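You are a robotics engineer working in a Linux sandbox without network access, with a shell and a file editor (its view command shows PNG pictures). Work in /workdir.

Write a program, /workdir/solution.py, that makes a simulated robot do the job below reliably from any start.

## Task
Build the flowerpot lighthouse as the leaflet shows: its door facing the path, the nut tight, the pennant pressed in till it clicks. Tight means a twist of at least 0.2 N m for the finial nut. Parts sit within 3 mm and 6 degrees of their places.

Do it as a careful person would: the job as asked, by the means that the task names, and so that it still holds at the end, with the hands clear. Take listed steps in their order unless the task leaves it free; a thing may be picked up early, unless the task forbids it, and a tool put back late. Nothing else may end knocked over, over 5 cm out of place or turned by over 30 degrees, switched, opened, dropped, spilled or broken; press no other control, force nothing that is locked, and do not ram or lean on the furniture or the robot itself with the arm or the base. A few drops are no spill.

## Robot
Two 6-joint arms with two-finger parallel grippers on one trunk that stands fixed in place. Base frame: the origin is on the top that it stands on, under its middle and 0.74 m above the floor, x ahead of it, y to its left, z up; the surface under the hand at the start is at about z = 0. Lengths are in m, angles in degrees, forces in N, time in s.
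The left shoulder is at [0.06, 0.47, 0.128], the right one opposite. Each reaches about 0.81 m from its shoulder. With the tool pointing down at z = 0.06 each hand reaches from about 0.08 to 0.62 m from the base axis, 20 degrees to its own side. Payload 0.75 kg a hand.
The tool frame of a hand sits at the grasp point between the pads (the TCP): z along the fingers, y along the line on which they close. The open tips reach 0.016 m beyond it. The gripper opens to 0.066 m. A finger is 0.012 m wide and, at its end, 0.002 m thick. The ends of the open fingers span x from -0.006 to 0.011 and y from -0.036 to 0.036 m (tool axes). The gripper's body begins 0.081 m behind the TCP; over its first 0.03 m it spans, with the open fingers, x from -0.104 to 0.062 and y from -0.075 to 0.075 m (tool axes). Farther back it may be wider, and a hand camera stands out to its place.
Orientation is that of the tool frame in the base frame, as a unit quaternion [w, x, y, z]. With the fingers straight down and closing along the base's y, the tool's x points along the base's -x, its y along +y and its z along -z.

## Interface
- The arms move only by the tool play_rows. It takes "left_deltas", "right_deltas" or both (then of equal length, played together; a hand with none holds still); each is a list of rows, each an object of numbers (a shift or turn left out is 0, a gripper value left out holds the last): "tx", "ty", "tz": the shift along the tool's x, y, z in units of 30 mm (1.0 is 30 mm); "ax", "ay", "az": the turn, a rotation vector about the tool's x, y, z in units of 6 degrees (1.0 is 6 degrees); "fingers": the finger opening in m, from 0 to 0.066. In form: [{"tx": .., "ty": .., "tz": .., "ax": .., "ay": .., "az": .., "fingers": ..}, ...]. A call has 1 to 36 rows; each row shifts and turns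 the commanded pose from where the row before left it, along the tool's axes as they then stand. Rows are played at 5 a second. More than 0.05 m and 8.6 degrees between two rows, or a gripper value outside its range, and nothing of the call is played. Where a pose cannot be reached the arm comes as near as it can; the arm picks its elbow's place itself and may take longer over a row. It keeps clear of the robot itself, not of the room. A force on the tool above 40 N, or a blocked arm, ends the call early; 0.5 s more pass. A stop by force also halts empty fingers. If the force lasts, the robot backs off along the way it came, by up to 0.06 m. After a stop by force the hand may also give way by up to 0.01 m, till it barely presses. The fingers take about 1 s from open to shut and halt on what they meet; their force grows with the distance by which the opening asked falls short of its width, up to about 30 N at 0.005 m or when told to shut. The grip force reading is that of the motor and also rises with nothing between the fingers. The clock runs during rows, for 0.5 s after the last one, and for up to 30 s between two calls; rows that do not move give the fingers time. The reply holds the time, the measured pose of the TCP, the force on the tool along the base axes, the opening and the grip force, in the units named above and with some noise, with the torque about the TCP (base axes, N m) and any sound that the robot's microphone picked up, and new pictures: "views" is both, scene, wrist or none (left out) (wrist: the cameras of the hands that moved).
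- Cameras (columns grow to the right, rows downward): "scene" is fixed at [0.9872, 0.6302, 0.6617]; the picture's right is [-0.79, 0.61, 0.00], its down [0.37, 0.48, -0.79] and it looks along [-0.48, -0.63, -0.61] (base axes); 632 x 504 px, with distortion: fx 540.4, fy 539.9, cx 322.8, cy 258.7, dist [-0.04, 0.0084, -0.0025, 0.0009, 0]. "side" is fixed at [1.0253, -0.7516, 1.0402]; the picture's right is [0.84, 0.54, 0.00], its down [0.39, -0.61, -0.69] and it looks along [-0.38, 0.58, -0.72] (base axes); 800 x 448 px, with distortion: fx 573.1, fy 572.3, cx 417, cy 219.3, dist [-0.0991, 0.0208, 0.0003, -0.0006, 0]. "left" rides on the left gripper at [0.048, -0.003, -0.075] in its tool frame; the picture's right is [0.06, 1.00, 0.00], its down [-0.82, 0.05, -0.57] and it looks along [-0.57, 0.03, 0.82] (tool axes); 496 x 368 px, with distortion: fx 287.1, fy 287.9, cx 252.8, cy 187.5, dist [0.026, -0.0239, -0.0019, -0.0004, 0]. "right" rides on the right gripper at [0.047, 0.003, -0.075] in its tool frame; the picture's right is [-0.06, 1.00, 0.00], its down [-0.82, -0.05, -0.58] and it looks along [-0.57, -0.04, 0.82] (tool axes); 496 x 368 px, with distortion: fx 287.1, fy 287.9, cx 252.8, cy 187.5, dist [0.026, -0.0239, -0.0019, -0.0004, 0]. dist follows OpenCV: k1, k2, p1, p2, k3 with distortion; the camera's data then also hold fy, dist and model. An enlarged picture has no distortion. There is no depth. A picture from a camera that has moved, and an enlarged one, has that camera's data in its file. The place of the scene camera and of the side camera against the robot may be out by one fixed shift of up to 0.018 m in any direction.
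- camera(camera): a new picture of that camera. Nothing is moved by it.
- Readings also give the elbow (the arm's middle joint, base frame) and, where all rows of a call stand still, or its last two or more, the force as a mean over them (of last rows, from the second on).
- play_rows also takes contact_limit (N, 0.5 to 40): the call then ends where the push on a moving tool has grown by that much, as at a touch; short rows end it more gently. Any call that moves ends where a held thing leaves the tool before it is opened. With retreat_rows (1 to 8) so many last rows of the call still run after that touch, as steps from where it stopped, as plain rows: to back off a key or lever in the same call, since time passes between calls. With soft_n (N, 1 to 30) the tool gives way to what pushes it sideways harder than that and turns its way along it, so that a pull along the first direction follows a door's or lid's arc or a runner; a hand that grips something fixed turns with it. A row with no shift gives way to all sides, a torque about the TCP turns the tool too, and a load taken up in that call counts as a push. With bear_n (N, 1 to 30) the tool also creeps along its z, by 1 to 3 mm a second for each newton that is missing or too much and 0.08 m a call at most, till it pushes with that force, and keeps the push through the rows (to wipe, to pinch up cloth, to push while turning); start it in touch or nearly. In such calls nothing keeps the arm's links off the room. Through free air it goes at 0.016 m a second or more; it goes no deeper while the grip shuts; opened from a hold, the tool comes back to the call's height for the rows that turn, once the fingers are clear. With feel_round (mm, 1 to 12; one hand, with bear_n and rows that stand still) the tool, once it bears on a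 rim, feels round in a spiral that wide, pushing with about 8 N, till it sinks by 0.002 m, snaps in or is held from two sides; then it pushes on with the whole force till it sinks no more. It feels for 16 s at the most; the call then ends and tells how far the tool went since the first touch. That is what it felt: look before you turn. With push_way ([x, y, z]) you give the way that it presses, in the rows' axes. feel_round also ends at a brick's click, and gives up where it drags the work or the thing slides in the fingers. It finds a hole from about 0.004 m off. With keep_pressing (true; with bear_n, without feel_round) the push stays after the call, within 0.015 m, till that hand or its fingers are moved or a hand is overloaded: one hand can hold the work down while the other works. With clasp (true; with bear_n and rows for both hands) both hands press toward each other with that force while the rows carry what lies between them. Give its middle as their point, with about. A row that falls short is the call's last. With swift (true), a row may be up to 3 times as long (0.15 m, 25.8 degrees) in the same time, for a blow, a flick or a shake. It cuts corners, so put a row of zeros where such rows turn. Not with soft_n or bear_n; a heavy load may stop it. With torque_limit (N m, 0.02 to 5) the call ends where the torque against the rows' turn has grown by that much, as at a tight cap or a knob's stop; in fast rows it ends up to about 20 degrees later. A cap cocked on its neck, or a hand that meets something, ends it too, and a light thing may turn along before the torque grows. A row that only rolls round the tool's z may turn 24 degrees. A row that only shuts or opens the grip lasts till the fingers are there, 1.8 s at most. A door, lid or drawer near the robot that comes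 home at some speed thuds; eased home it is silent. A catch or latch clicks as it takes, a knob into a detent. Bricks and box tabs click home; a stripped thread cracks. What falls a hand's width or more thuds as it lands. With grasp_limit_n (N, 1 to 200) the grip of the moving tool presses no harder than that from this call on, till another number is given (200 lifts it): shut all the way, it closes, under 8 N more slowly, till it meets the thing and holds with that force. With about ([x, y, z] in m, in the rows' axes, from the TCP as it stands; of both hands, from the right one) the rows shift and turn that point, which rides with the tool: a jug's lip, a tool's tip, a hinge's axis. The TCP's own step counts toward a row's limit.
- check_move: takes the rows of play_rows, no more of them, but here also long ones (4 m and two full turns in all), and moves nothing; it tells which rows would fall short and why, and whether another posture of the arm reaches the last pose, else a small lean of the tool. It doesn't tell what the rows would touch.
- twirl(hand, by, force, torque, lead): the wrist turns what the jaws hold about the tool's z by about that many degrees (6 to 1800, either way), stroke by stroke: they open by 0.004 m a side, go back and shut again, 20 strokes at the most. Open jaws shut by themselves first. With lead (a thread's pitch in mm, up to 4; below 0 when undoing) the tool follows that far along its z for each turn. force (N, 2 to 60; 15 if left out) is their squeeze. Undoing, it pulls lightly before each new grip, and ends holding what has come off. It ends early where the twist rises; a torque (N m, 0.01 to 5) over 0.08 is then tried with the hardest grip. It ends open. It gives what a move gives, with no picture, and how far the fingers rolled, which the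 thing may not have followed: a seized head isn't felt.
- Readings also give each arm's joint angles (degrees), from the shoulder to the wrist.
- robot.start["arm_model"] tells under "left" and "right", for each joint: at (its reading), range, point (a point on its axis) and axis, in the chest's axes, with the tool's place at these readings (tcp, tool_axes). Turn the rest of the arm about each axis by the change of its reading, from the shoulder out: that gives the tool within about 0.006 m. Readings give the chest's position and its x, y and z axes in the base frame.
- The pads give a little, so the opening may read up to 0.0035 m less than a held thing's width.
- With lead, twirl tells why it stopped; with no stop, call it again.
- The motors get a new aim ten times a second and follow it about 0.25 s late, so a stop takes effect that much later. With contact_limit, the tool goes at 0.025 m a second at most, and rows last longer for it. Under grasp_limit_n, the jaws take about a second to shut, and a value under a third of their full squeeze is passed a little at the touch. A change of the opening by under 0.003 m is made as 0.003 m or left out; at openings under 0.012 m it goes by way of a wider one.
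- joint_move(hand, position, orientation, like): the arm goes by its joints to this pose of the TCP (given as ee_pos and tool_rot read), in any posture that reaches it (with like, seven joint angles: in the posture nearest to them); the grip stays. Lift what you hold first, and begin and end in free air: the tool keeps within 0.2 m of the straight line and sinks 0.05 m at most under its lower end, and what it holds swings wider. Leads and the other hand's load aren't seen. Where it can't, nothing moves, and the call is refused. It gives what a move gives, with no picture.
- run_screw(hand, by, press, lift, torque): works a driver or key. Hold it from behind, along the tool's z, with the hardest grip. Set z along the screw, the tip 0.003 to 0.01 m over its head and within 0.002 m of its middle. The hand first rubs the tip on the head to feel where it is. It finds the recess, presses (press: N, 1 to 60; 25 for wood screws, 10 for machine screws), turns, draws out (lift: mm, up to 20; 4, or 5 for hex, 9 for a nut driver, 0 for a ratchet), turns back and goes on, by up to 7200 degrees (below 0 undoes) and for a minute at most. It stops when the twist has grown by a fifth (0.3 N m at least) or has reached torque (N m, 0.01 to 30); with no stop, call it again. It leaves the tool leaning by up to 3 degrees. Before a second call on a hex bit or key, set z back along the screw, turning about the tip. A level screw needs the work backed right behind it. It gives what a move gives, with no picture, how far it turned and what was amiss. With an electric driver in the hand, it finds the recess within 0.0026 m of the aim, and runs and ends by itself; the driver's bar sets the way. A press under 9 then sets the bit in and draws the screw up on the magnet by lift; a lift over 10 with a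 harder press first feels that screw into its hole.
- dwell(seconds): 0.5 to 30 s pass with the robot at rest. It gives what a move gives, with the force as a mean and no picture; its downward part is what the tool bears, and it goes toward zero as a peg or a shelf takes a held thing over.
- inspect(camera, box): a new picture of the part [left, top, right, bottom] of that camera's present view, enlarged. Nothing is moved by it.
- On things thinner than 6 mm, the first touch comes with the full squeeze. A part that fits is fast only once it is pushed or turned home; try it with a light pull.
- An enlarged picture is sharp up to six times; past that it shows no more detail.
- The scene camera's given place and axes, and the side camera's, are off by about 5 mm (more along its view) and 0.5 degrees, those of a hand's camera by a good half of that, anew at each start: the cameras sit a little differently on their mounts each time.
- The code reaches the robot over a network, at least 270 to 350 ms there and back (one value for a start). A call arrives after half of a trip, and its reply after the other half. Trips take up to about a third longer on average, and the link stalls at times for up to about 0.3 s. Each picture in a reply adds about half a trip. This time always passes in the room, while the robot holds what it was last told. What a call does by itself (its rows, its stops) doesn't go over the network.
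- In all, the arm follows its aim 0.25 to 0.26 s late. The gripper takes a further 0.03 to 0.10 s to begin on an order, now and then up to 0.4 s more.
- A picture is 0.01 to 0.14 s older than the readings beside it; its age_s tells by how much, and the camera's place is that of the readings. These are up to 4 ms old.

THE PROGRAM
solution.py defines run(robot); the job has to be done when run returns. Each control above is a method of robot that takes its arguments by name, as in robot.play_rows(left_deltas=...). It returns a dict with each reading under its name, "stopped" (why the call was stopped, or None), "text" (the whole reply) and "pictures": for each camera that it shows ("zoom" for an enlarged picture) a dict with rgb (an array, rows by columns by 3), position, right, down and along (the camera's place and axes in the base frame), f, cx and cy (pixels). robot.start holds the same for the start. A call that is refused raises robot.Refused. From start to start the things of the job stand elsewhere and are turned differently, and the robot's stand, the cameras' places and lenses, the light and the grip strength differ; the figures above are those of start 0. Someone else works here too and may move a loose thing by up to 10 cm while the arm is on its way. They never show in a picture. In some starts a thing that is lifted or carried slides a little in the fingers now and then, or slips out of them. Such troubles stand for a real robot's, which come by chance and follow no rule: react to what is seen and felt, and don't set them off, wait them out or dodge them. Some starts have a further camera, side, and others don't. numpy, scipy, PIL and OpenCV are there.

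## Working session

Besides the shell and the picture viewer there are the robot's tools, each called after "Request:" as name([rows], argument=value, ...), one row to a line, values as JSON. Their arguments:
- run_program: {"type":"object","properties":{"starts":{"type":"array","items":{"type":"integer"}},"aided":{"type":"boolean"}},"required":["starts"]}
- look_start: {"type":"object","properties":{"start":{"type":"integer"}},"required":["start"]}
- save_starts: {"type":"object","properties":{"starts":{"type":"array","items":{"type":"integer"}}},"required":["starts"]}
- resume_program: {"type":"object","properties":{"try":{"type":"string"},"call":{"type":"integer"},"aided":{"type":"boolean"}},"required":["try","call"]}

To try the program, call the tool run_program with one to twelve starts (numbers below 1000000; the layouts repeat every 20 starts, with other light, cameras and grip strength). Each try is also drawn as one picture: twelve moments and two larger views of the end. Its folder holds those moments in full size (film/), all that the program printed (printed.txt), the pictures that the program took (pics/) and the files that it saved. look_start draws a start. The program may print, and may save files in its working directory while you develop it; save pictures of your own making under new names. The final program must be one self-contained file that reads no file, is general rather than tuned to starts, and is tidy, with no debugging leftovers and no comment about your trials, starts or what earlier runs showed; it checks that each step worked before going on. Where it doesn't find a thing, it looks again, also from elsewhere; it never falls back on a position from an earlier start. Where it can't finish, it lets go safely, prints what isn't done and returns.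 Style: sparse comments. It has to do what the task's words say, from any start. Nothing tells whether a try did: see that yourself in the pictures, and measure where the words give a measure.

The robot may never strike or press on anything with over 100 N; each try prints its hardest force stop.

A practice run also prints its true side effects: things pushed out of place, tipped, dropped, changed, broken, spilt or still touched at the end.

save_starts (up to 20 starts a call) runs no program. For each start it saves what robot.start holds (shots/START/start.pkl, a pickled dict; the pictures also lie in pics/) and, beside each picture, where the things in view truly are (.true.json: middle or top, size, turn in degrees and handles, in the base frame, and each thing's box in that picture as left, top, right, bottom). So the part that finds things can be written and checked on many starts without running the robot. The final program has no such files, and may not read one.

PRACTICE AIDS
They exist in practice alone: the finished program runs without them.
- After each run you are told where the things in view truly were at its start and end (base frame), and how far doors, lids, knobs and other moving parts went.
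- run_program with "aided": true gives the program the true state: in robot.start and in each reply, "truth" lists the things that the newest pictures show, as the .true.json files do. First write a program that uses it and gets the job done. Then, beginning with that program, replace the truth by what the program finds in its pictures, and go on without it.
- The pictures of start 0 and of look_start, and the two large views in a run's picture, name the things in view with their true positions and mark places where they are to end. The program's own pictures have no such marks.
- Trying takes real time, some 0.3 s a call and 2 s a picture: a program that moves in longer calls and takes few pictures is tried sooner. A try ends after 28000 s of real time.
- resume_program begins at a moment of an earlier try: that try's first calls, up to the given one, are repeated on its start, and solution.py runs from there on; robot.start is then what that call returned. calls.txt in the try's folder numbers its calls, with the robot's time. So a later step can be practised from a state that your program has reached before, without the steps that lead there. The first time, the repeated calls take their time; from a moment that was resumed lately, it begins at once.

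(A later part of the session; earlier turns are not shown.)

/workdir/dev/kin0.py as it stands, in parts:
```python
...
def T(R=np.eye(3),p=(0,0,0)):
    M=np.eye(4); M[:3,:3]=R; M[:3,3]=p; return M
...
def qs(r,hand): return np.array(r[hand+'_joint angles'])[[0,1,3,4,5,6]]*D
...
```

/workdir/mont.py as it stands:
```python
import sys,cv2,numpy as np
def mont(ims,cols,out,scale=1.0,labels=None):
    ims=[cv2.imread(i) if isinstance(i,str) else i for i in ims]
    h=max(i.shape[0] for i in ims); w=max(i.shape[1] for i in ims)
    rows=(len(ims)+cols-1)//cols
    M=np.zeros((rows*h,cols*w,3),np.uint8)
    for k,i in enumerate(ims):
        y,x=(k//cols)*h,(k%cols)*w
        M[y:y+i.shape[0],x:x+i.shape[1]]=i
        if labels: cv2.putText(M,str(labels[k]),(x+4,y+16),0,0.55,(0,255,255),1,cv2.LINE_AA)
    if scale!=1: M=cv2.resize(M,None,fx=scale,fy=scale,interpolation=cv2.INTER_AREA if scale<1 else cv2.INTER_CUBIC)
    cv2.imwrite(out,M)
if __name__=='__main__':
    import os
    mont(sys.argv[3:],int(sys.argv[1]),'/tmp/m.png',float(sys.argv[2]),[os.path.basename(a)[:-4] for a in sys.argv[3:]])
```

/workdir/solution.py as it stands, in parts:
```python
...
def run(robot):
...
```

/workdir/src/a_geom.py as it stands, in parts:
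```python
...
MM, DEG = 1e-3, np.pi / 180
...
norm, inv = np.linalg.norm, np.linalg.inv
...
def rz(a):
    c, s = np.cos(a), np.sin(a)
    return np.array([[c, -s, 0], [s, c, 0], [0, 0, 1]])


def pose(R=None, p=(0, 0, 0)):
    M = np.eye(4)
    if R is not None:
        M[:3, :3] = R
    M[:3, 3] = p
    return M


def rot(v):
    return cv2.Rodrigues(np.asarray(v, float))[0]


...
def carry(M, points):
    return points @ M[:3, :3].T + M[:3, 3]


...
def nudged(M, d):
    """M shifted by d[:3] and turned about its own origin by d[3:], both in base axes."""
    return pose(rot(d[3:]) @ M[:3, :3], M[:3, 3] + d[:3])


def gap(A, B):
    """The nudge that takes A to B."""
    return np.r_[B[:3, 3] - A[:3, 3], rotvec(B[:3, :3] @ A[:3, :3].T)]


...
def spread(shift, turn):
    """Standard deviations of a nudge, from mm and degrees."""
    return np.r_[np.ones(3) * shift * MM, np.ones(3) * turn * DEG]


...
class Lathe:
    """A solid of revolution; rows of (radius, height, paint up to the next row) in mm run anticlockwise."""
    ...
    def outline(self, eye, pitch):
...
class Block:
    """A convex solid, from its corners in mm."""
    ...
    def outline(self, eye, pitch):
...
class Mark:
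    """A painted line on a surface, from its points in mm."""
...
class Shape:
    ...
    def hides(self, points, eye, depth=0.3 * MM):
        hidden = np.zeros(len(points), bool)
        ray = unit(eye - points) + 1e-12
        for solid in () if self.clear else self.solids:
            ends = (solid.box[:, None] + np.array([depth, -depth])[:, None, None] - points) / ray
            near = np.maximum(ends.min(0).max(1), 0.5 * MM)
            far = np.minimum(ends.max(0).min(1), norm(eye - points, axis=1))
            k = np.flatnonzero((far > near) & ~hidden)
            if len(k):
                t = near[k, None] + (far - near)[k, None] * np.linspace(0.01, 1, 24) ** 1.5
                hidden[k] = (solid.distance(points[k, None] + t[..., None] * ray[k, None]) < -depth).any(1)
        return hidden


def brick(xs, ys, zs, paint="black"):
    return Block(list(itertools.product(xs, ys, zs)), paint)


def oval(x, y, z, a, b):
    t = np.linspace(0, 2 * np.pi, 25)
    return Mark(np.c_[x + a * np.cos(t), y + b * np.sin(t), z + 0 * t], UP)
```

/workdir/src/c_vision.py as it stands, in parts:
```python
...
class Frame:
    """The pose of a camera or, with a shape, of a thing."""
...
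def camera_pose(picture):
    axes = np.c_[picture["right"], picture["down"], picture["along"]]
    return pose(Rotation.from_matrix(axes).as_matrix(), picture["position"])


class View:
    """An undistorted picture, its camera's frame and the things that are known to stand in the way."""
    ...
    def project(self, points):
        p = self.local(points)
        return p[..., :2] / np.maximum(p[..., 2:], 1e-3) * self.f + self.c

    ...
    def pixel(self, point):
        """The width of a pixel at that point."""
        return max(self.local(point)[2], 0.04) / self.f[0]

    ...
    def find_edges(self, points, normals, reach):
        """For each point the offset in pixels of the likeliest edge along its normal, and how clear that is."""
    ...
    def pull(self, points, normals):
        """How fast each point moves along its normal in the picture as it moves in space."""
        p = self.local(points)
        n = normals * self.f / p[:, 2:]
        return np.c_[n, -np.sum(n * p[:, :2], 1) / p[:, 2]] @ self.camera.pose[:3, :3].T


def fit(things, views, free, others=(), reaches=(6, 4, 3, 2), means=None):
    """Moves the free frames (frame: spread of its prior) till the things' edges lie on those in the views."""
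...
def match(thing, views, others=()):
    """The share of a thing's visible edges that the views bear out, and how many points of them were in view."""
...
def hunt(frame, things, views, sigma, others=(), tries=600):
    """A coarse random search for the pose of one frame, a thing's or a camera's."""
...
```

View /tmp/m.png

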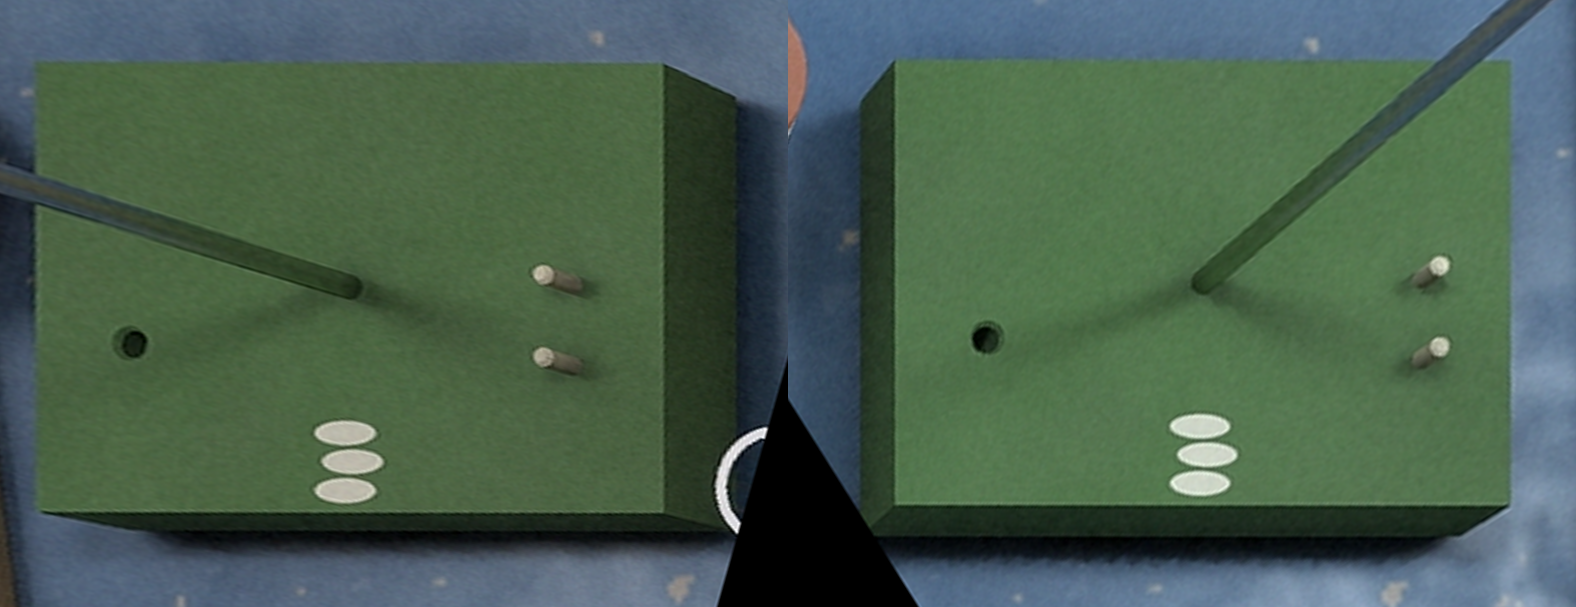

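```bash
cd /workdir; cat > dev/dims0.py <<'E'
def pot(H,R,rt,hr,rb,band,c,rh,w,col,rimcol,door=None):
    r=lambda z: rb+(rt-rb)*(z-hr)/(H-hr)
    return Lathe([(rb-w+1,0,'clay'),(R,0,rimcol),(R,hr,rimcol),(rb,hr,col),(r(H-band),H-band,'clay'),(r(H-c),H-c,'clay'),(rt-c,H,'clay'),(rh,H,'clay'),(rh,H-4,'clay'),(rt-w+1,H-4,'clay')])
def door(p):
    r=lambda z: p['rb']+(p['rt']-p['rb'])*(z-p['hr'])/(p['H']-p['hr'])+0.3
    w,z0,z1=p['dw'],p['hr']+1,p['dz']
    pts=[(-w,z0),(-w,z1-5),(-w+1.5,z1-1.5),(-w+5,z1),(w-5,z1),(w-1.5,z1-1.5),(w,z1-5),(w,z0)]
    return Mark([(x,-np.sqrt(r(z)**2-x*x),z) for x,z in pts],(0,-1,0.2))
def potp(p,col,rim): return pot(*[p[k] for k in'H R rt hr rb band c rh'.split()],4,col,rim)
DIM={
'large':(dict(H=62,R=39,rt=26,hr=9,rb=37.5,band=4.5,c=1,rh=4.7,dw=9,dz=36),lambda p:Shape(potp(p,'white','black'),marks=[door(p)])),
'medium':(dict(H=54,R=34,rt=22,hr=9,rb=32.5,band=4.5,c=1,rh=4.7),lambda p:Shape(potp(p,'red','red'))),
'small':(dict(H=46,R=29,rt=19,hr=9,rb=27.5,band=4.5,c=1,rh=4.7),lambda p:Shape(potp(p,'white','white'))),
'spacer':(dict(H=38,R=9.3,rh=4.7,rc=6.3),lambda p:Shape(Lathe([(p['rc'],0,'cream'),(p['R'],0,'cream'),(p['R'],p['H'],'cream'),(p['rc'],p['H'],'cream'),(p['rh'],p['H']-p['rc']+p['rh'],'cream'),(p['rh'],p['rc']-p['rh'],'cream')]))),
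'saucer':(dict(H=14,R=28.5,R0=28.5,ri=25,ri0=25,fl=4,rh=4.7),lambda p:Shape(Lathe([(p['rh'],0,'black'),(p['R0'],0,'black'),(p['R'],p['H'],'black'),(p['ri'],p['H'],'black'),(p['ri0'],p['fl'],'black'),(p['rh'],p['fl'],'black')]))),
'bead':(dict(H=22,R=11.3,re=8,hz=5.5,rh=4.7,rc=6),lambda p:Shape(Lathe([(r,z,'yellow') for r,z in[(p['rc'],0),(p['re'],0),(p['R'],p['hz']),(p['R'],p['H']-p['hz']),(p['re'],p['H']),(p['rc'],p['H']),(p['rh'],p['H']-p['rc']+p['rh']),(p['rh'],p['rc']-p['rh'])]]))),
'tube':(dict(H=32,R=19,ri=16,b=2),lambda p:Shape(Lathe([(p['ri'],0,'brass'),(p['R'],0,'brass'),(p['R'],p['b'],'glass'),(p['R'],p['H']-p['b'],'brass'),(p['R'],p['H'],'brass'),(p['ri'],p['H'],'glass')]),clear=True)),
'roof':(dict(H=19,R=25,h1=8,rt=5,rh=4.7),lambda p:Shape(Lathe([(r,z,'red') for r,z in[(p['rh'],0),(p['R'],0),(p['R'],p['h1']),(p['rh'],p['H'])]]))),
'tree':(dict(H=62,rp=3.8,hp=10,rk=5,z1=17,r1=9,R=13,z2=22,z3=31,r4=9,z4=39,r5=10.5,r6=1),lambda p:Shape(Lathe([(0,0,'cream'),(p['rp'],0,'cream'),(p['rp'],p['hp'],'brown'),(p['rk'],p['hp'],'brown'),(p['rk'],p['z1'],'pine'),(p['r1'],p['z1'],'pine'),(p['R'],p['z2'],'pine'),(p['R'],p['z3'],'pine'),(p['r4'],p['z4'],'pine'),(p['r5'],p['z4']+0.2,'pine'),(p['r6'],p['H'],'pine'),(0,p['H'],'pine')]))),
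'nut':(dict(H=26,R=12.7,h1=10,r2=8,rh=4,rc=5.3),lambda p:Shape(Lathe([(r,z,'brass') for r,z in[(4.5,0),(p['R'],0),(p['R'],p['h1']),(p['r2'],p['h1']),(p['r2'],p['H']),(p['rc'],p['H']),(p['rh'],p['H']-p['rc']+p['rh']),(p['rh'],1)]]))),
'pennant':(dict(H=49,rp=3.8,hp=10,R=6.5,h2=22,h3=25,rm=2,fx=20,f0=30,f1=48,fz=36),lambda p:Shape(Lathe([(r,z,'brass') for r,z in[(0,0),(p['rp']-1,0),(p['rp'],1),(p['rp'],p['hp']),(p['R'],p['hp']),(p['R'],p['h2']),(p['rm'],p['h3']),(p['rm'],p['H']),(0,p['H'])]]),Block([(x,y,z) for x,z in[(p['rm'],p['f0']),(p['rm'],p['f1']),(p['fx'],p['fz'])] for y in(-0.4,0.4)],'blue'))),
'hut':(dict(H=39,w=16,l=24.5,hw=26,wr=16.5,lr=25,rl=17),lambda p:Shape(brick((-p['w'],p['w']),(-p['l'],p['l']),(0,p['hw']),'wood'),Block([(x,y,p['hw']) for x in(-p['wr'],p['wr']) for y in(-p['lr'],p['lr'])]+[(0,y,p['H']) for y in(-p['rl'],p['rl'])],'blue'))),
'base':(dict(h=21,rr=4,H=231,hx=-70,hy=-18,hr=5.4,px=72,p1=4,p2=-23,pr=3,ph=9,s1=-47,s2=-56.5,s3=-66,sx=2,sa=9.8,sb=4),lambda p:Shape(brick((-100,100),(-72,72),(0,p['h']),'green'),Lathe([(0,p['h'],'steel'),(p['rr'],p['h'],'steel'),(p['rr'],p['H']-0.8,'steel'),(p['rr']-0.8,p['H'],'steel'),(0,p['H'],'steel')]),*[Lathe([(r,z,'cream') for r,z in[(0,0),(p['pr'],0),(p['pr'],p['ph']-1),(p['pr']-1,p['ph']),(0,p['ph'])]],(p['px'],y,p['h'])) for y in(p['p1'],p['p2'])],marks=[oval(p['hx'],p['hy'],p['h'],p['hr'],p['hr'])]+[oval(x,y,p['h'],p['sa'],p['sb']) for x,y in((0,p['s1']),(p['sx'],p['s2']),(0,p['s3']))])),
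'board':(dict(a=120,b=140,h=9),lambda p:Shape(brick((-p['a'],p['a']),(-p['b'],p['b']),(0,p['h']),'wood'))),
}
import json,os
if os.path.exists('/workdir/dev/dims.json'):
    for k,v in json.load(open('/workdir/dev/dims.json')).items(): DIM[k][0].update({a:b for a,b in v.items() if a in DIM[k][0]})
SH={k:f(p) for k,(p,f) in DIM.items()}
E
cat > dev/tools.py <<'E'
import pickle,sys,glob,time,json,os
sys.path.insert(0,'/workdir')
from mont import mont
np.set_printoptions(precision=2,suppress=True,linewidth=200)
NAMES={'lighthouse base':'base','large tower pot':'large','medium tower pot':'medium','small tower pot':'small','wooden spacer':'spacer','gallery saucer':'saucer','lamp bead':'bead','lantern tube':'tube','lantern roof':'roof','toy hut':'hut','toy tree':'tree','finial nut':'nut','blue pennant':'pennant','ware board':'board'}
def overlay(view,things,others=(),zoom=1,crop=None,col=(0,255,0)):
    im=view.rgb[:,:,::-1].copy(); o=np.zeros(2)
    if crop is not None:
        c=view.project(things[0].middle); r=int(crop*things[0].shape.size/view.pixel(things[0].middle)); zoom=zoom/(2*r); o=np.round(c-r)
        im=cv2.warpAffine(im,np.array([[zoom,0,-o[0]*zoom],[0,zoom,-o[1]*zoom]]),(int(round(2*r*zoom)),)*2,flags=cv2.INTER_CUBIC)
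    elif zoom!=1: im=cv2.warpAffine(im,np.array([[zoom,0,0],[0,zoom,0.]]),tuple(int(x*zoom) for x in view.size),flags=cv2.INTER_CUBIC)
    g=np.clip(110/im.mean(),1,2.2); im=(255*(im/255.)**(1/g**0.8)).astype(np.uint8)
    for t in things:
        p,n=view.outline(t,[*things,*others])
        for u in (view.project(p)-o)*zoom: cv2.circle(im,tuple(int(x*16) for x in u),12,col,-1,cv2.LINE_AA,4)
    return im
E
cat > dev/load.py <<'E'
for _f in ('src/a_geom.py','src/c_vision.py','dev/tools.py','dev/dims0.py'): exec(compile(open('/workdir/'+_f).read(),_f,'exec'))
E
cat > dev/fitdims.py <<'E'
exec(open('/workdir/dev/load.py').read())
from scipy.spatial import cKDTree
def setup(run):
    L=pickle.load(open(f'runs/{run}/log.pkl','rb')); cams={}; views=[]
    for m,k,r in L[:60]:
        if m=='inspect' and len(views)<32:
            P=r['pictures']['zoom']; c=cams.setdefault(k['camera'],Frame(camera_pose(P))); views.append(View(P,c))
    tr=[t for t in L[0][2]['truth'] if t['name'] in NAMES]
    tr+=[t for t in L[-1][2].get('truth',[]) if t['name']=='ware board' and not any(x['centre']==t['centre'] for x in tr)]
    th=[]
    for t in tr:
        n=NAMES[t['name']]; s=SH[n]; R=rz(t['yaw']*DEG)
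        c=np.array(t['centre'],float)
        if n=='board': c[2]=0.0045
        f=Frame(pose(R,c-R@s.middle),s,n); f.t=t; th.append(f)
    return L,cams,views,th
def place(run):
    L,cams,views,th=setup(run)
    big=[t for t in th if t.name in('base','board')]; up=[t for t in th if t.t['tilt']==0 and t.name not in('tube','board','base')]
    m0={c:c.pose for c in cams.values()}|{t:t.pose for t in th}
    for c in cams.values():
        vs=[v for v in views if v.camera is c][:3]; hunt(c,big+up,vs,spread(10,0.4))
    wide=[v for i,v in enumerate(views) if i%16<3]
    fr={c:spread(15,0.6) for c in cams.values()}|{t:np.r_[[.4*MM]*2,.05*MM,1e-4,1e-4,(0.4 if t in big else 1)*DEG] for t in big+up}
    fit(big+up,wide,fr,means=m0); fit(big+up,wide,fr,means=m0)
    for k,c in cams.items(): print(k,gap(m0[c],c.pose)/spread(1,1))
    small=[t for t in th if t not in big]
    for i,t in enumerate(small):
        t.views=[views[3+i],views[19+i]]
        if t.t['tilt']>0:
            best=None; cen=np.array(t.t['centre'])
            for a in np.arange(0,360,30)*DEG:
              for sp in ((0,) if t.name not in('pennant','hut','large') else ((90,-90) if t.name=='pennant' else (0,))):
                R=rot(np.array([np.cos(a),np.sin(a),0])*t.t['tilt']*DEG)@rz(t.t['yaw']*DEG if t.name!='pennant' else a+(sp+90)*DEG)
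                t.pose=pose(R,cen-R@t.shape.middle); hunt(t,[t],t.views,spread(2,8),th,200); fit([t],t.views,{t:spread(2,8)},th); s=match(t,t.views,th)[0]
                if best is None or s>best[0]: best=s,t.pose
            t.pose=best[1]
        fit([t],t.views,{t:spread(2,3)},th)
    for t in big: t.views=wide
    return L,cams,views,th
def tune(name,inst,reach,fixed=()):
    p,f=DIM[name]; keys=[k for k in p if k not in fixed]; A=[];b=[];W=[]; nI=len(inst)
    sh=[f(p|{k:p[k]+0.2}) for k in keys]
    for i,(t,th) in enumerate(inst):
        for v in t.views:
            pts,n=v.outline(t,th,500)
            if len(pts)<5: continue
            off,cl=v.find_edges(pts,n,reach); u=v.project(pts); row=np.zeros((len(pts),len(keys)+6*nI))
            def dist(s):
                q,tg=s.outline(carry(inv(t.pose),v.eye),max(0.0002,s.size/300)); q=carry(t.pose,q); d,j=cKDTree(q).query(pts); tg=tg[j]@t.pose[:3,:3].T
                e=pts-q[j]; e-=tg*np.sum(e*tg,1)[:,None]; return np.sum((v.project(pts-e)-u)*n,1)
            d0=dist(t.shape)
            for k,s in enumerate(sh): row[:,k]=np.clip((dist(s)-d0)/0.2,-1.5*MM/v.pixel(t.middle),1.5*MM/v.pixel(t.middle))
            g=v.pull(pts,n); row[:,len(keys)+6*i:len(keys)+6*i+6]=np.c_[g,np.cross(pts-t.pose[:3,3],g)]*spread(1,1)
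            A.append(row); b.append(off); W.append(cl)
    A=np.vstack(A); b=np.concatenate(b); W=np.concatenate(W); x=np.zeros(A.shape[1])
    pr=np.r_[np.ones(len(keys))*8,np.concatenate([[4,4,4,1,1,1] if t.t['tilt'] else [4,4,200,200,200,1] for t,_ in inst])]
    for sc in (1,.6,.4):
        w=W/(1+((b-A@x)/(sc*reach))**2)**2; x=np.linalg.solve(A.T@(A*w[:,None])+np.diag(pr),A.T@(w*b))
    for k,d in zip(keys,x): p[k]=round(float(p[k]+d),2)
    SH[name]=f(p)
    for i,(t,_) in enumerate(inst): t.shape=SH[name]; t.pose=nudged(t.pose,x[len(keys)+6*i:][:6]*spread(1,1))
if __name__=='__main__':
    S=[place(r) for r in('005_start8','005_start10')]; ims=[]
    for name in DIM:
        inst=[(t,s[3]) for s in S for t in s[3] if t.name==name]
        for reach in(6,5,4,3,2,2): tune(name,inst,reach,('H','hp') if name in('tree',) else ())
        print(name,DIM[name][0],[round(match(t,t.views,th)[0],2) for t,th in inst])
        if name not in('base','board'): ims+=[overlay(v,[t],th,300,0.9) for t,th in inst[:1]+inst[-1:] for v in t.views][:3]
    json.dump({k:v[0] for k,v in DIM.items()},open('dev/dims.json','w'))
    mont(ims[:18],6,'/tmp/m.png'); mont(ims[18:],6,'/tmp/m2.png')
E
time python3 dev/fitdims.py
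```

```text
scene [-4.54 -8.03 -9.99  0.21 -0.13  0.12]
side [ -3.66  -2.48 -13.8    0.41  -0.21   0.02]
scene [ -0.54  -4.33 -19.31  -0.16   0.17  -0.02]
side [ -3.01   3.75 -11.93   0.03  -0.19  -0.1 ]
large {'H': 61.43, 'R': 40.02, 'rt': 26.52, 'hr': 9.74, 'rb': 38.29, 'band': 4.12, 'c': 0.32, 'rh': 4.58, 'dw': 9.91, 'dz': 36.52} [np.float64(0.62), np.float64(0.77)]
medium {'H': 53.75, 'R': 34.31, 'rt': 22.81, 'hr': 9.53, 'rb': 32.53, 'band': 4.34, 'c': 0.14, 'rh': 4.67} [np.float64(0.53), np.float64(0.67)]
small {'H': 45.13, 'R': 30.09, 'rt': 19.41, 'hr': 9.51, 'rb': 28.11, 'band': 3.99, 'c': 0.22, 'rh': 4.58} [np.float64(0.73), np.float64(0.82)]
spacer {'H': 38.15, 'R': 9.52, 'rh': 4.6, 'rc': 6.13} [np.float64(0.72), np.float64(0.81), np.float64(0.82), np.float64(0.89)]
saucer {'H': 13.17, 'R': 29.02, 'R0': 28.89, 'ri': 25.12, 'ri0': 25.24, 'fl': 4.18, 'rh': 4.58} [np.float64(0.8), np.float64(0.8)]
bead {'H': 22.06, 'R': 11.4, 're': 9.05, 'hz': 4.99, 'rh': 4.61, 'rc': 6.12} [np.float64(0.81), np.float64(0.9)]
tube {'H': 32.05, 'R': 19.18, 'ri': 15.96, 'b': 2.96} [np.float64(0.83), np.float64(0.82)]
roof {'H': 18.45, 'R': 25.06, 'h1': 8.14, 'rt': 5.0, 'rh': 4.56} [np.float64(0.54), np.float64(0.34)]
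tree {'H': 62, 'rp': 4.01, 'hp': 10, 'rk': 4.71, 'z1': 16.92, 'r1': 9.72, 'R': 12.93, 'z2': 19.98, 'z3': 30.01, 'r4': 9.12, 'z4': 38.75, 'r5': 10.48, 'r6': 0.97} [np.float64(0.82), np.float64(0.85)]
nut {'H': 26.08, 'R': 12.89, 'h1': 11.08, 'r2': 8.0, 'rh': 4.19, 'rc': 5.39} [np.float64(0.87), np.float64(0.86)]
pennant {'H': 48.38, 'rp': 3.86, 'hp': 10.77, 'R': 6.54, 'h2': 21.94, 'h3': 25.45, 'rm': 2.3, 'fx': 21.52, 'f0': 30.93, 'f1': 47.2, 'fz': 36.67} [np.float64(0.7), np.float64(0.53)]
hut {'H': 38.76, 'w': 16.0, 'l': 24.61, 'hw': 26.03, 'wr': 16.19, 'lr': 24.9, 'rl': 17.71} [np.float64(0.68), np.float64(0.68)]
base {'h': 22.27, 'rr': 3.9, 'H': 229.87, 'hx': -69.61, 'hy': -18.46, 'hr': 4.16, 'px': 71.18, 'p1': 1.12, 'p2': -24.95, 'pr': 3.0, 'ph': 9.13, 's1': -46.42, 's2': -55.68, 's3': -65.11, 'sx': 1.18, 'sa': 9.96, 'sb': 3.87} [np.float64(0.83), np.float64(0.87)]
board {'a': 120.02, 'b': 139.93, 'h': 7.74} [np.float64(0.82), np.float64(0.84), np.float64(0.82), np.float64(0.85)]
real	0m17.121s
user	0m20.499s
sys	0m0.691s
```

View /tmp/m.png

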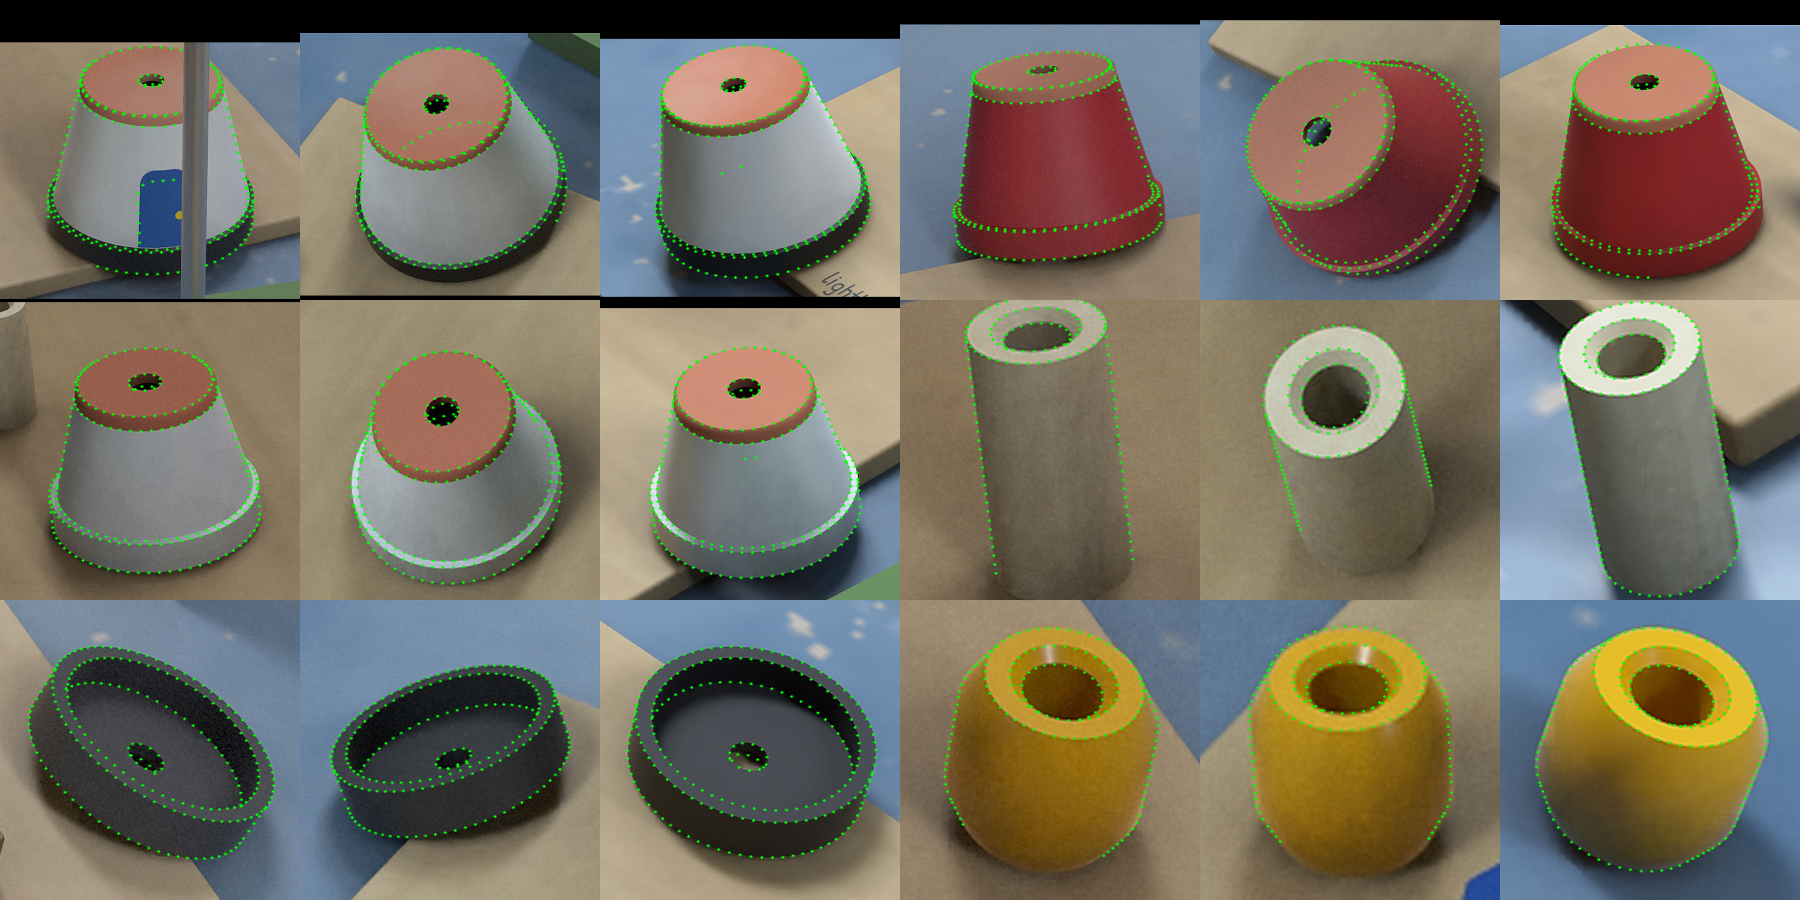

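View /tmp/m2.png

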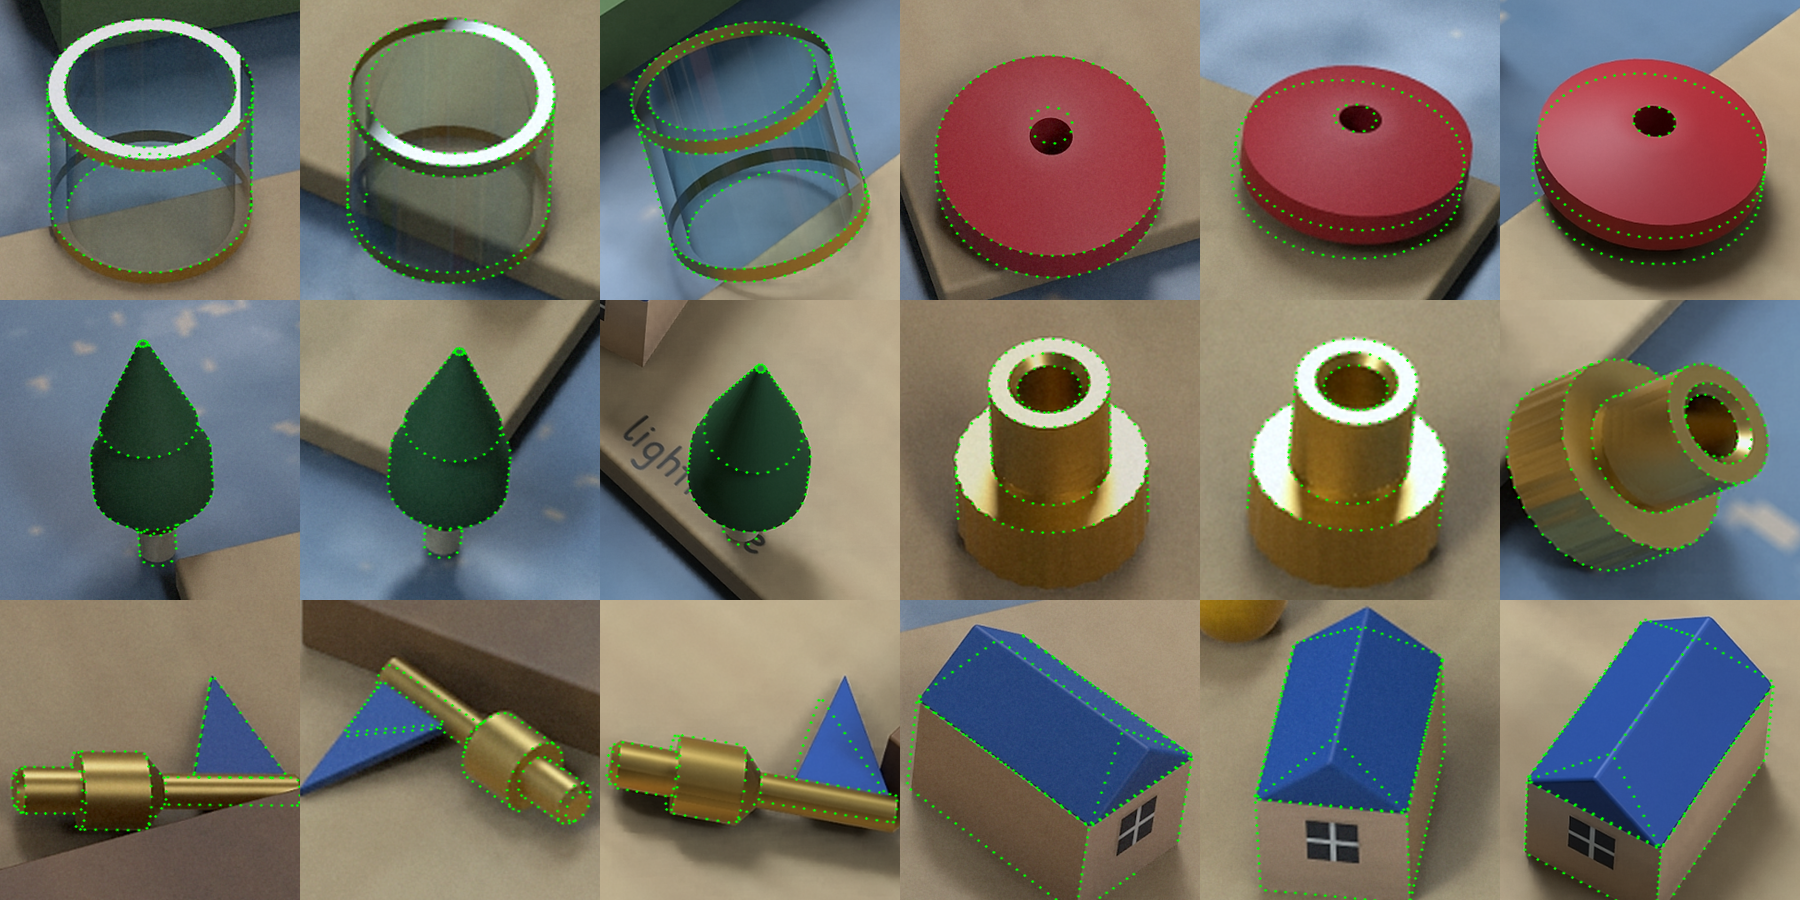

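```bash
cd /workdir; python3 - <<'E'
import re,json
s=open('src/a_geom.py').read()
s=s.replace("(solid.box[:, None] + np.array([depth, -depth])[:, None, None] - points) / ray\n            near = np.maximum(ends.min(0).max(1), 0.5 * MM)","(solid.box[:, None] + np.array([depth, -depth])[:, None, None] - points) / ray\n            near = np.maximum(ends.min(0).max(1), 0.5 * MM if depth > 0 else 2.5 * MM)")
s=s.replace("np.linspace(0.01, 1, 24) ** 1.5","np.linspace(0.02, 1, 40) ** 1.2")
open('src/a_geom.py','w').write(s)
s=open('dev/dims0.py').read()
s=s.replace("dict(H=19,R=25,h1=8,rt=5,rh=4.7)","dict(H=19,R=25,h0=3,h1=11,rt=5,rh=4.7)").replace("[(p['rh'],0),(p['R'],0),(p['R'],p['h1']),(p['rh'],p['H'])]","[(p['rh'],0),(15,0),(15,p['h0']),(p['R'],p['h0']),(p['R'],p['h1']),(p['rh'],p['H'])]")
open('dev/dims0.py','w').write(s)
d=json.load(open('dev/dims.json')); d['roof']={}; d['hut']['rl']=24.9; d['medium'].update(R=35,rb=33.2); d['large']['dz']=40; d['pennant'].update(H=49,fx=26,fz=39,f0=31,f1=47); json.dump(d,open('dev/dims.json','w'))
E
python3 dev/fitdims.py | sed 's/np.float64//g' | egrep "^(large|medium|small|roof|pennant|hut|base|board|saucer)"; python3 - <<'E'
import cv2,numpy as np
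a=cv2.imread('/tmp/m.png'); b=cv2.imread('/tmp/m2.png')
cv2.imwrite('/tmp/m.png',np.vstack([np.hstack([a[:300,:900],b[:300,900:]]),b[600:]]))
E
cat > dev/wristcal.py <<'E'
exec(open('/workdir/dev/fitdims.py').read().split("if __name__")[0])
from dev import kin0
out=[]
for run in('005_start8','005_start10'):
    L,cams,views,th=place(run); last=None
    for m,k,r in L:
        if 'left_ee_pos' in r: last=r
        if m=='camera':
            h=k['camera']; P=r['pictures'][h]; C0=camera_pose(P); c=Frame(C0); v=View(P,c); best=None
            use=[t for t in th if t.name not in('tube','pennant','tree')]
            for it in range(3):
                c.pose=C0; hunt(c,use,[v],spread(6,3)); fit(use,[v],{c:spread(8,3)}); s=np.mean([match(t,[v],th)[0] for t in use])
                if best is None or s>best[0]: best=s,c.pose
            c.pose=best[1]; cov=fit(use,[v],{c:spread(8,3)},reaches=(3,2,2))[c]
            out.append((run,h,kin0.qs(last,h),kin0.pose(last,h),C0,c.pose,cov,best[0]))
            g=gap(C0,c.pose); R=kin0.pose(last,h)[:3,:3]
            if len(out)%22<8: print(run[-2:],h[0],'%.2f'%best[0],(kin0.qs(last,h)/DEG).round(),g[:3]/MM,'rot(tool)',R.T@g[3:]/DEG)
pickle.dump(out,open('dev/wrist.pkl','wb'))
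E
time python3 dev/wristcal.py
```

```text
large {'H': 61.21, 'R': 40.11, 'rt': 26.6, 'hr': 9.59, 'rb': 38.31, 'band': 3.98, 'c': 0.39, 'rh': 4.6, 'dw': 9.41, 'dz': 40.25} [(0.73), (0.77)]
medium {'H': 53.12, 'R': 35.06, 'rt': 23.07, 'hr': 9.54, 'rb': 33.2, 'band': 4.01, 'c': 0.39, 'rh': 4.6} [(0.76), (0.81)]
small {'H': 45.01, 'R': 30.13, 'rt': 19.41, 'hr': 9.47, 'rb': 28.16, 'band': 3.97, 'c': 0.23, 'rh': 4.58} [(0.78), (0.82)]
saucer {'H': 13.12, 'R': 29.0, 'R0': 28.91, 'ri': 25.11, 'ri0': 25.22, 'fl': 4.14, 'rh': 4.59} [(0.76), (0.81)]
roof {'H': 17.17, 'R': 24.99, 'h0': 3.01, 'h1': 11.05, 'rt': 5.0, 'rh': 4.56} [(0.87), (0.92)]
pennant {'H': 47.8, 'rp': 3.85, 'hp': 10.89, 'R': 6.44, 'h2': 21.98, 'h3': 24.97, 'rm': 2.73, 'fx': 29.1, 'f0': 30.88, 'f1': 47.16, 'fz': 38.96} [(0.73), (0.82)]
hut {'H': 38.69, 'w': 15.97, 'l': 24.35, 'hw': 26.05, 'wr': 15.96, 'lr': 24.79, 'rl': 24.47} [(0.72), (0.83)]
base {'h': 22.05, 'rr': 3.91, 'H': 229.74, 'hx': -69.49, 'hy': -18.47, 'hr': 4.17, 'px': 71.07, 'p1': 1.11, 'p2': -24.94, 'pr': 2.99, 'ph': 9.21, 's1': -46.4, 's2': -55.65, 's3': -65.09, 'sx': 1.05, 'sa': 9.97, 'sb': 3.88} [(0.84), (0.87)]
board {'a': 119.99, 'b': 139.96, 'h': 7.43} [(0.82), (0.85), (0.83), (0.85)]
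scene [ -5.22  -9.74 -10.2    0.26  -0.14   0.13]
side [ -2.39  -0.83 -14.15   0.32  -0.11   0.03]
t8 l 0.42 [ 35.   5.  96.  15.  64. -54.] [-0.87  3.79  0.14] rot(tool) [ 1.77 -1.08 -4.9 ]
t8 l 0.50 [ 16.   9.  72.  11.  94. -63.] [-2.24  3.05  0.06] rot(tool) [ 1.6  -0.97 -4.3 ]
t8 l 0.34 [ 40.  22.  64.  11.  75. -32.] [-0.77  4.    1.71] rot(tool) [ 1.83 -0.36 -4.84]
t8 l 0.43 [ 11.  15.  90.  37.  68. -73.] [-1.2   1.27  0.49] rot(tool) [ 1.4  -1.33 -4.54]
t8 l 0.40 [ 34.  -2.  92.   5.  80. -19.] [-0.36  2.78  1.31] rot(tool) [ 1.9   0.12 -4.69]
t8 l 0.32 [ 34.  -2. 108.  26.  45. -35.] [0.03 1.53 3.47] rot(tool) [ 1.79 -0.02 -5.41]
t8 l 0.39 [ 42.   6.  90.  10.  70. -38.] [-0.31  3.38  1.29] rot(tool) [ 2.   -0.58 -4.88]
t8 l 0.40 [ 23.   0. 103.  21.  69. -55.] [-0.93  2.06  2.25] rot(tool) [ 1.73 -0.74 -4.74]
t8 r 0.39 [ 18.  -2. 106.   1.  76. -60.] [ 0.96 -2.69 -5.05] rot(tool) [-0.69 -3.52 -1.02]
t8 r 0.50 [ 21.   2.  86.   9.  86. -51.] [ 1.12 -4.39 -2.59] rot(tool) [-1.14 -3.48 -1.49]
t8 r 0.36 [ 24.  -2.  98.   1.  84. -28.] [ 0.51 -3.85 -3.54] rot(tool) [-2.5  -2.75 -1.35]
t8 r 0.38 [ 20. -13. 113.  16.  58. -33.] [ 1.57 -3.88 -1.1 ] rot(tool) [-1.62 -2.67 -0.21]
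t8 r 0.38 [  8.  13.  94.  31.  66. -67.] [ 3.01 -4.37 -0.79] rot(tool) [-0.01 -3.38 -0.71]
t8 r 0.42 [ 25.   4.  78.   1.  98. -32.] [ 0.47 -4.86 -3.88] rot(tool) [-2.17 -2.96 -2.06]
t8 r 0.50 [ 23.  20.  78.   2.  82. -60.] [ 1.28 -4.22 -3.86] rot(tool) [-0.69 -3.53 -1.28]
t8 r 0.40 [ -6. -16. 109.  24.  79. -66.] [ 2.76 -4.33 -1.74] rot(tool) [-0.16 -3.47 -1.37]
scene [ -0.49  -5.03 -19.54  -0.14   0.16  -0.05]
side [ -2.05   4.86 -10.85  -0.07  -0.15  -0.08]
10 l 0.57 [ 23.  -3. 106.  17.  66. -65.] [-1.2   4.87 -1.  ] rot(tool) [ 1.18 -1.79 -4.02]
10 l 0.45 [ 29.   2.  83.  15.  77. -29.] [-1.44  4.58  0.65] rot(tool) [ 2.01 -0.79 -3.55]
10 l 0.46 [ 30.  10.  81.  14.  71. -40.] [-1.87  4.99 -0.34] rot(tool) [ 1.67 -1.12 -3.8 ]
10 l 0.47 [ 17.   8. 106.  42.  53. -86.] [-0.26  5.25 -0.78] rot(tool) [ 0.07 -1.84 -4.3 ]
10 l 0.57 [ 12. -17. 106.  20.  75. -61.] [-1.46  3.45 -0.7 ] rot(tool) [ 1.28 -1.72 -3.68]
10 l 0.41 [  4.  -8. 114.  29.  63. -61.] [-1.19  3.    0.  ] rot(tool) [ 1.19 -1.68 -4.1 ]
10 l 0.42 [ 19.  -9. 117.  33.  50. -50.] [-1.28  3.82 -0.05] rot(tool) [ 1.14 -1.25 -4.46]
10 l 0.41 [ 18.  16.  84.   4.  79. -69.] [-1.54  6.39 -1.53] rot(tool) [ 1.27 -2.12 -3.53]
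10 r 0.46 [  -1.   10.   99.   43.   67. -104.] [ 4.74 -2.35 -3.96] rot(tool) [-1.69  1.83 -1.36]
10 r 0.44 [ 32.   7.  85.   2.  88. -36.] [ 4.11 -5.38  1.09] rot(tool) [ 0.82  1.83 -0.73]
10 r 0.44 [ 22.   8.  81.   2.  91. -52.] [ 4.7  -5.22  0.6 ] rot(tool) [ 0.45  2.07 -0.73]
10 r 0.43 [   3.   10.  102.   46.   62. -100.] [ 4.22 -2.3  -4.15] rot(tool) [-1.52  1.84 -1.57]
10 r 0.25 [ 38.  -4. 114.   8.  44. -14.] [ 0.99 -4.92 -1.8 ] rot(tool) [ 0.66  1.28 -1.82]
10 r 0.48 [ 23.   1.  92.   7.  82. -49.] [ 5.   -5.86  0.46] rot(tool) [ 0.27  2.11 -0.96]
10 r 0.46 [ 22.  -1. 100.  11.  75. -55.] [ 4.92 -5.82 -0.22] rot(tool) [ 0.09  2.1  -1.15]
10 r 0.40 [ 26.  12.  92.  14.  69. -48.] [ 3.93 -5.05 -0.53] rot(tool) [ 0.29  2.12 -1.39]
real	0m51.652s
user	1m22.858s
sys	0m0.463s
```

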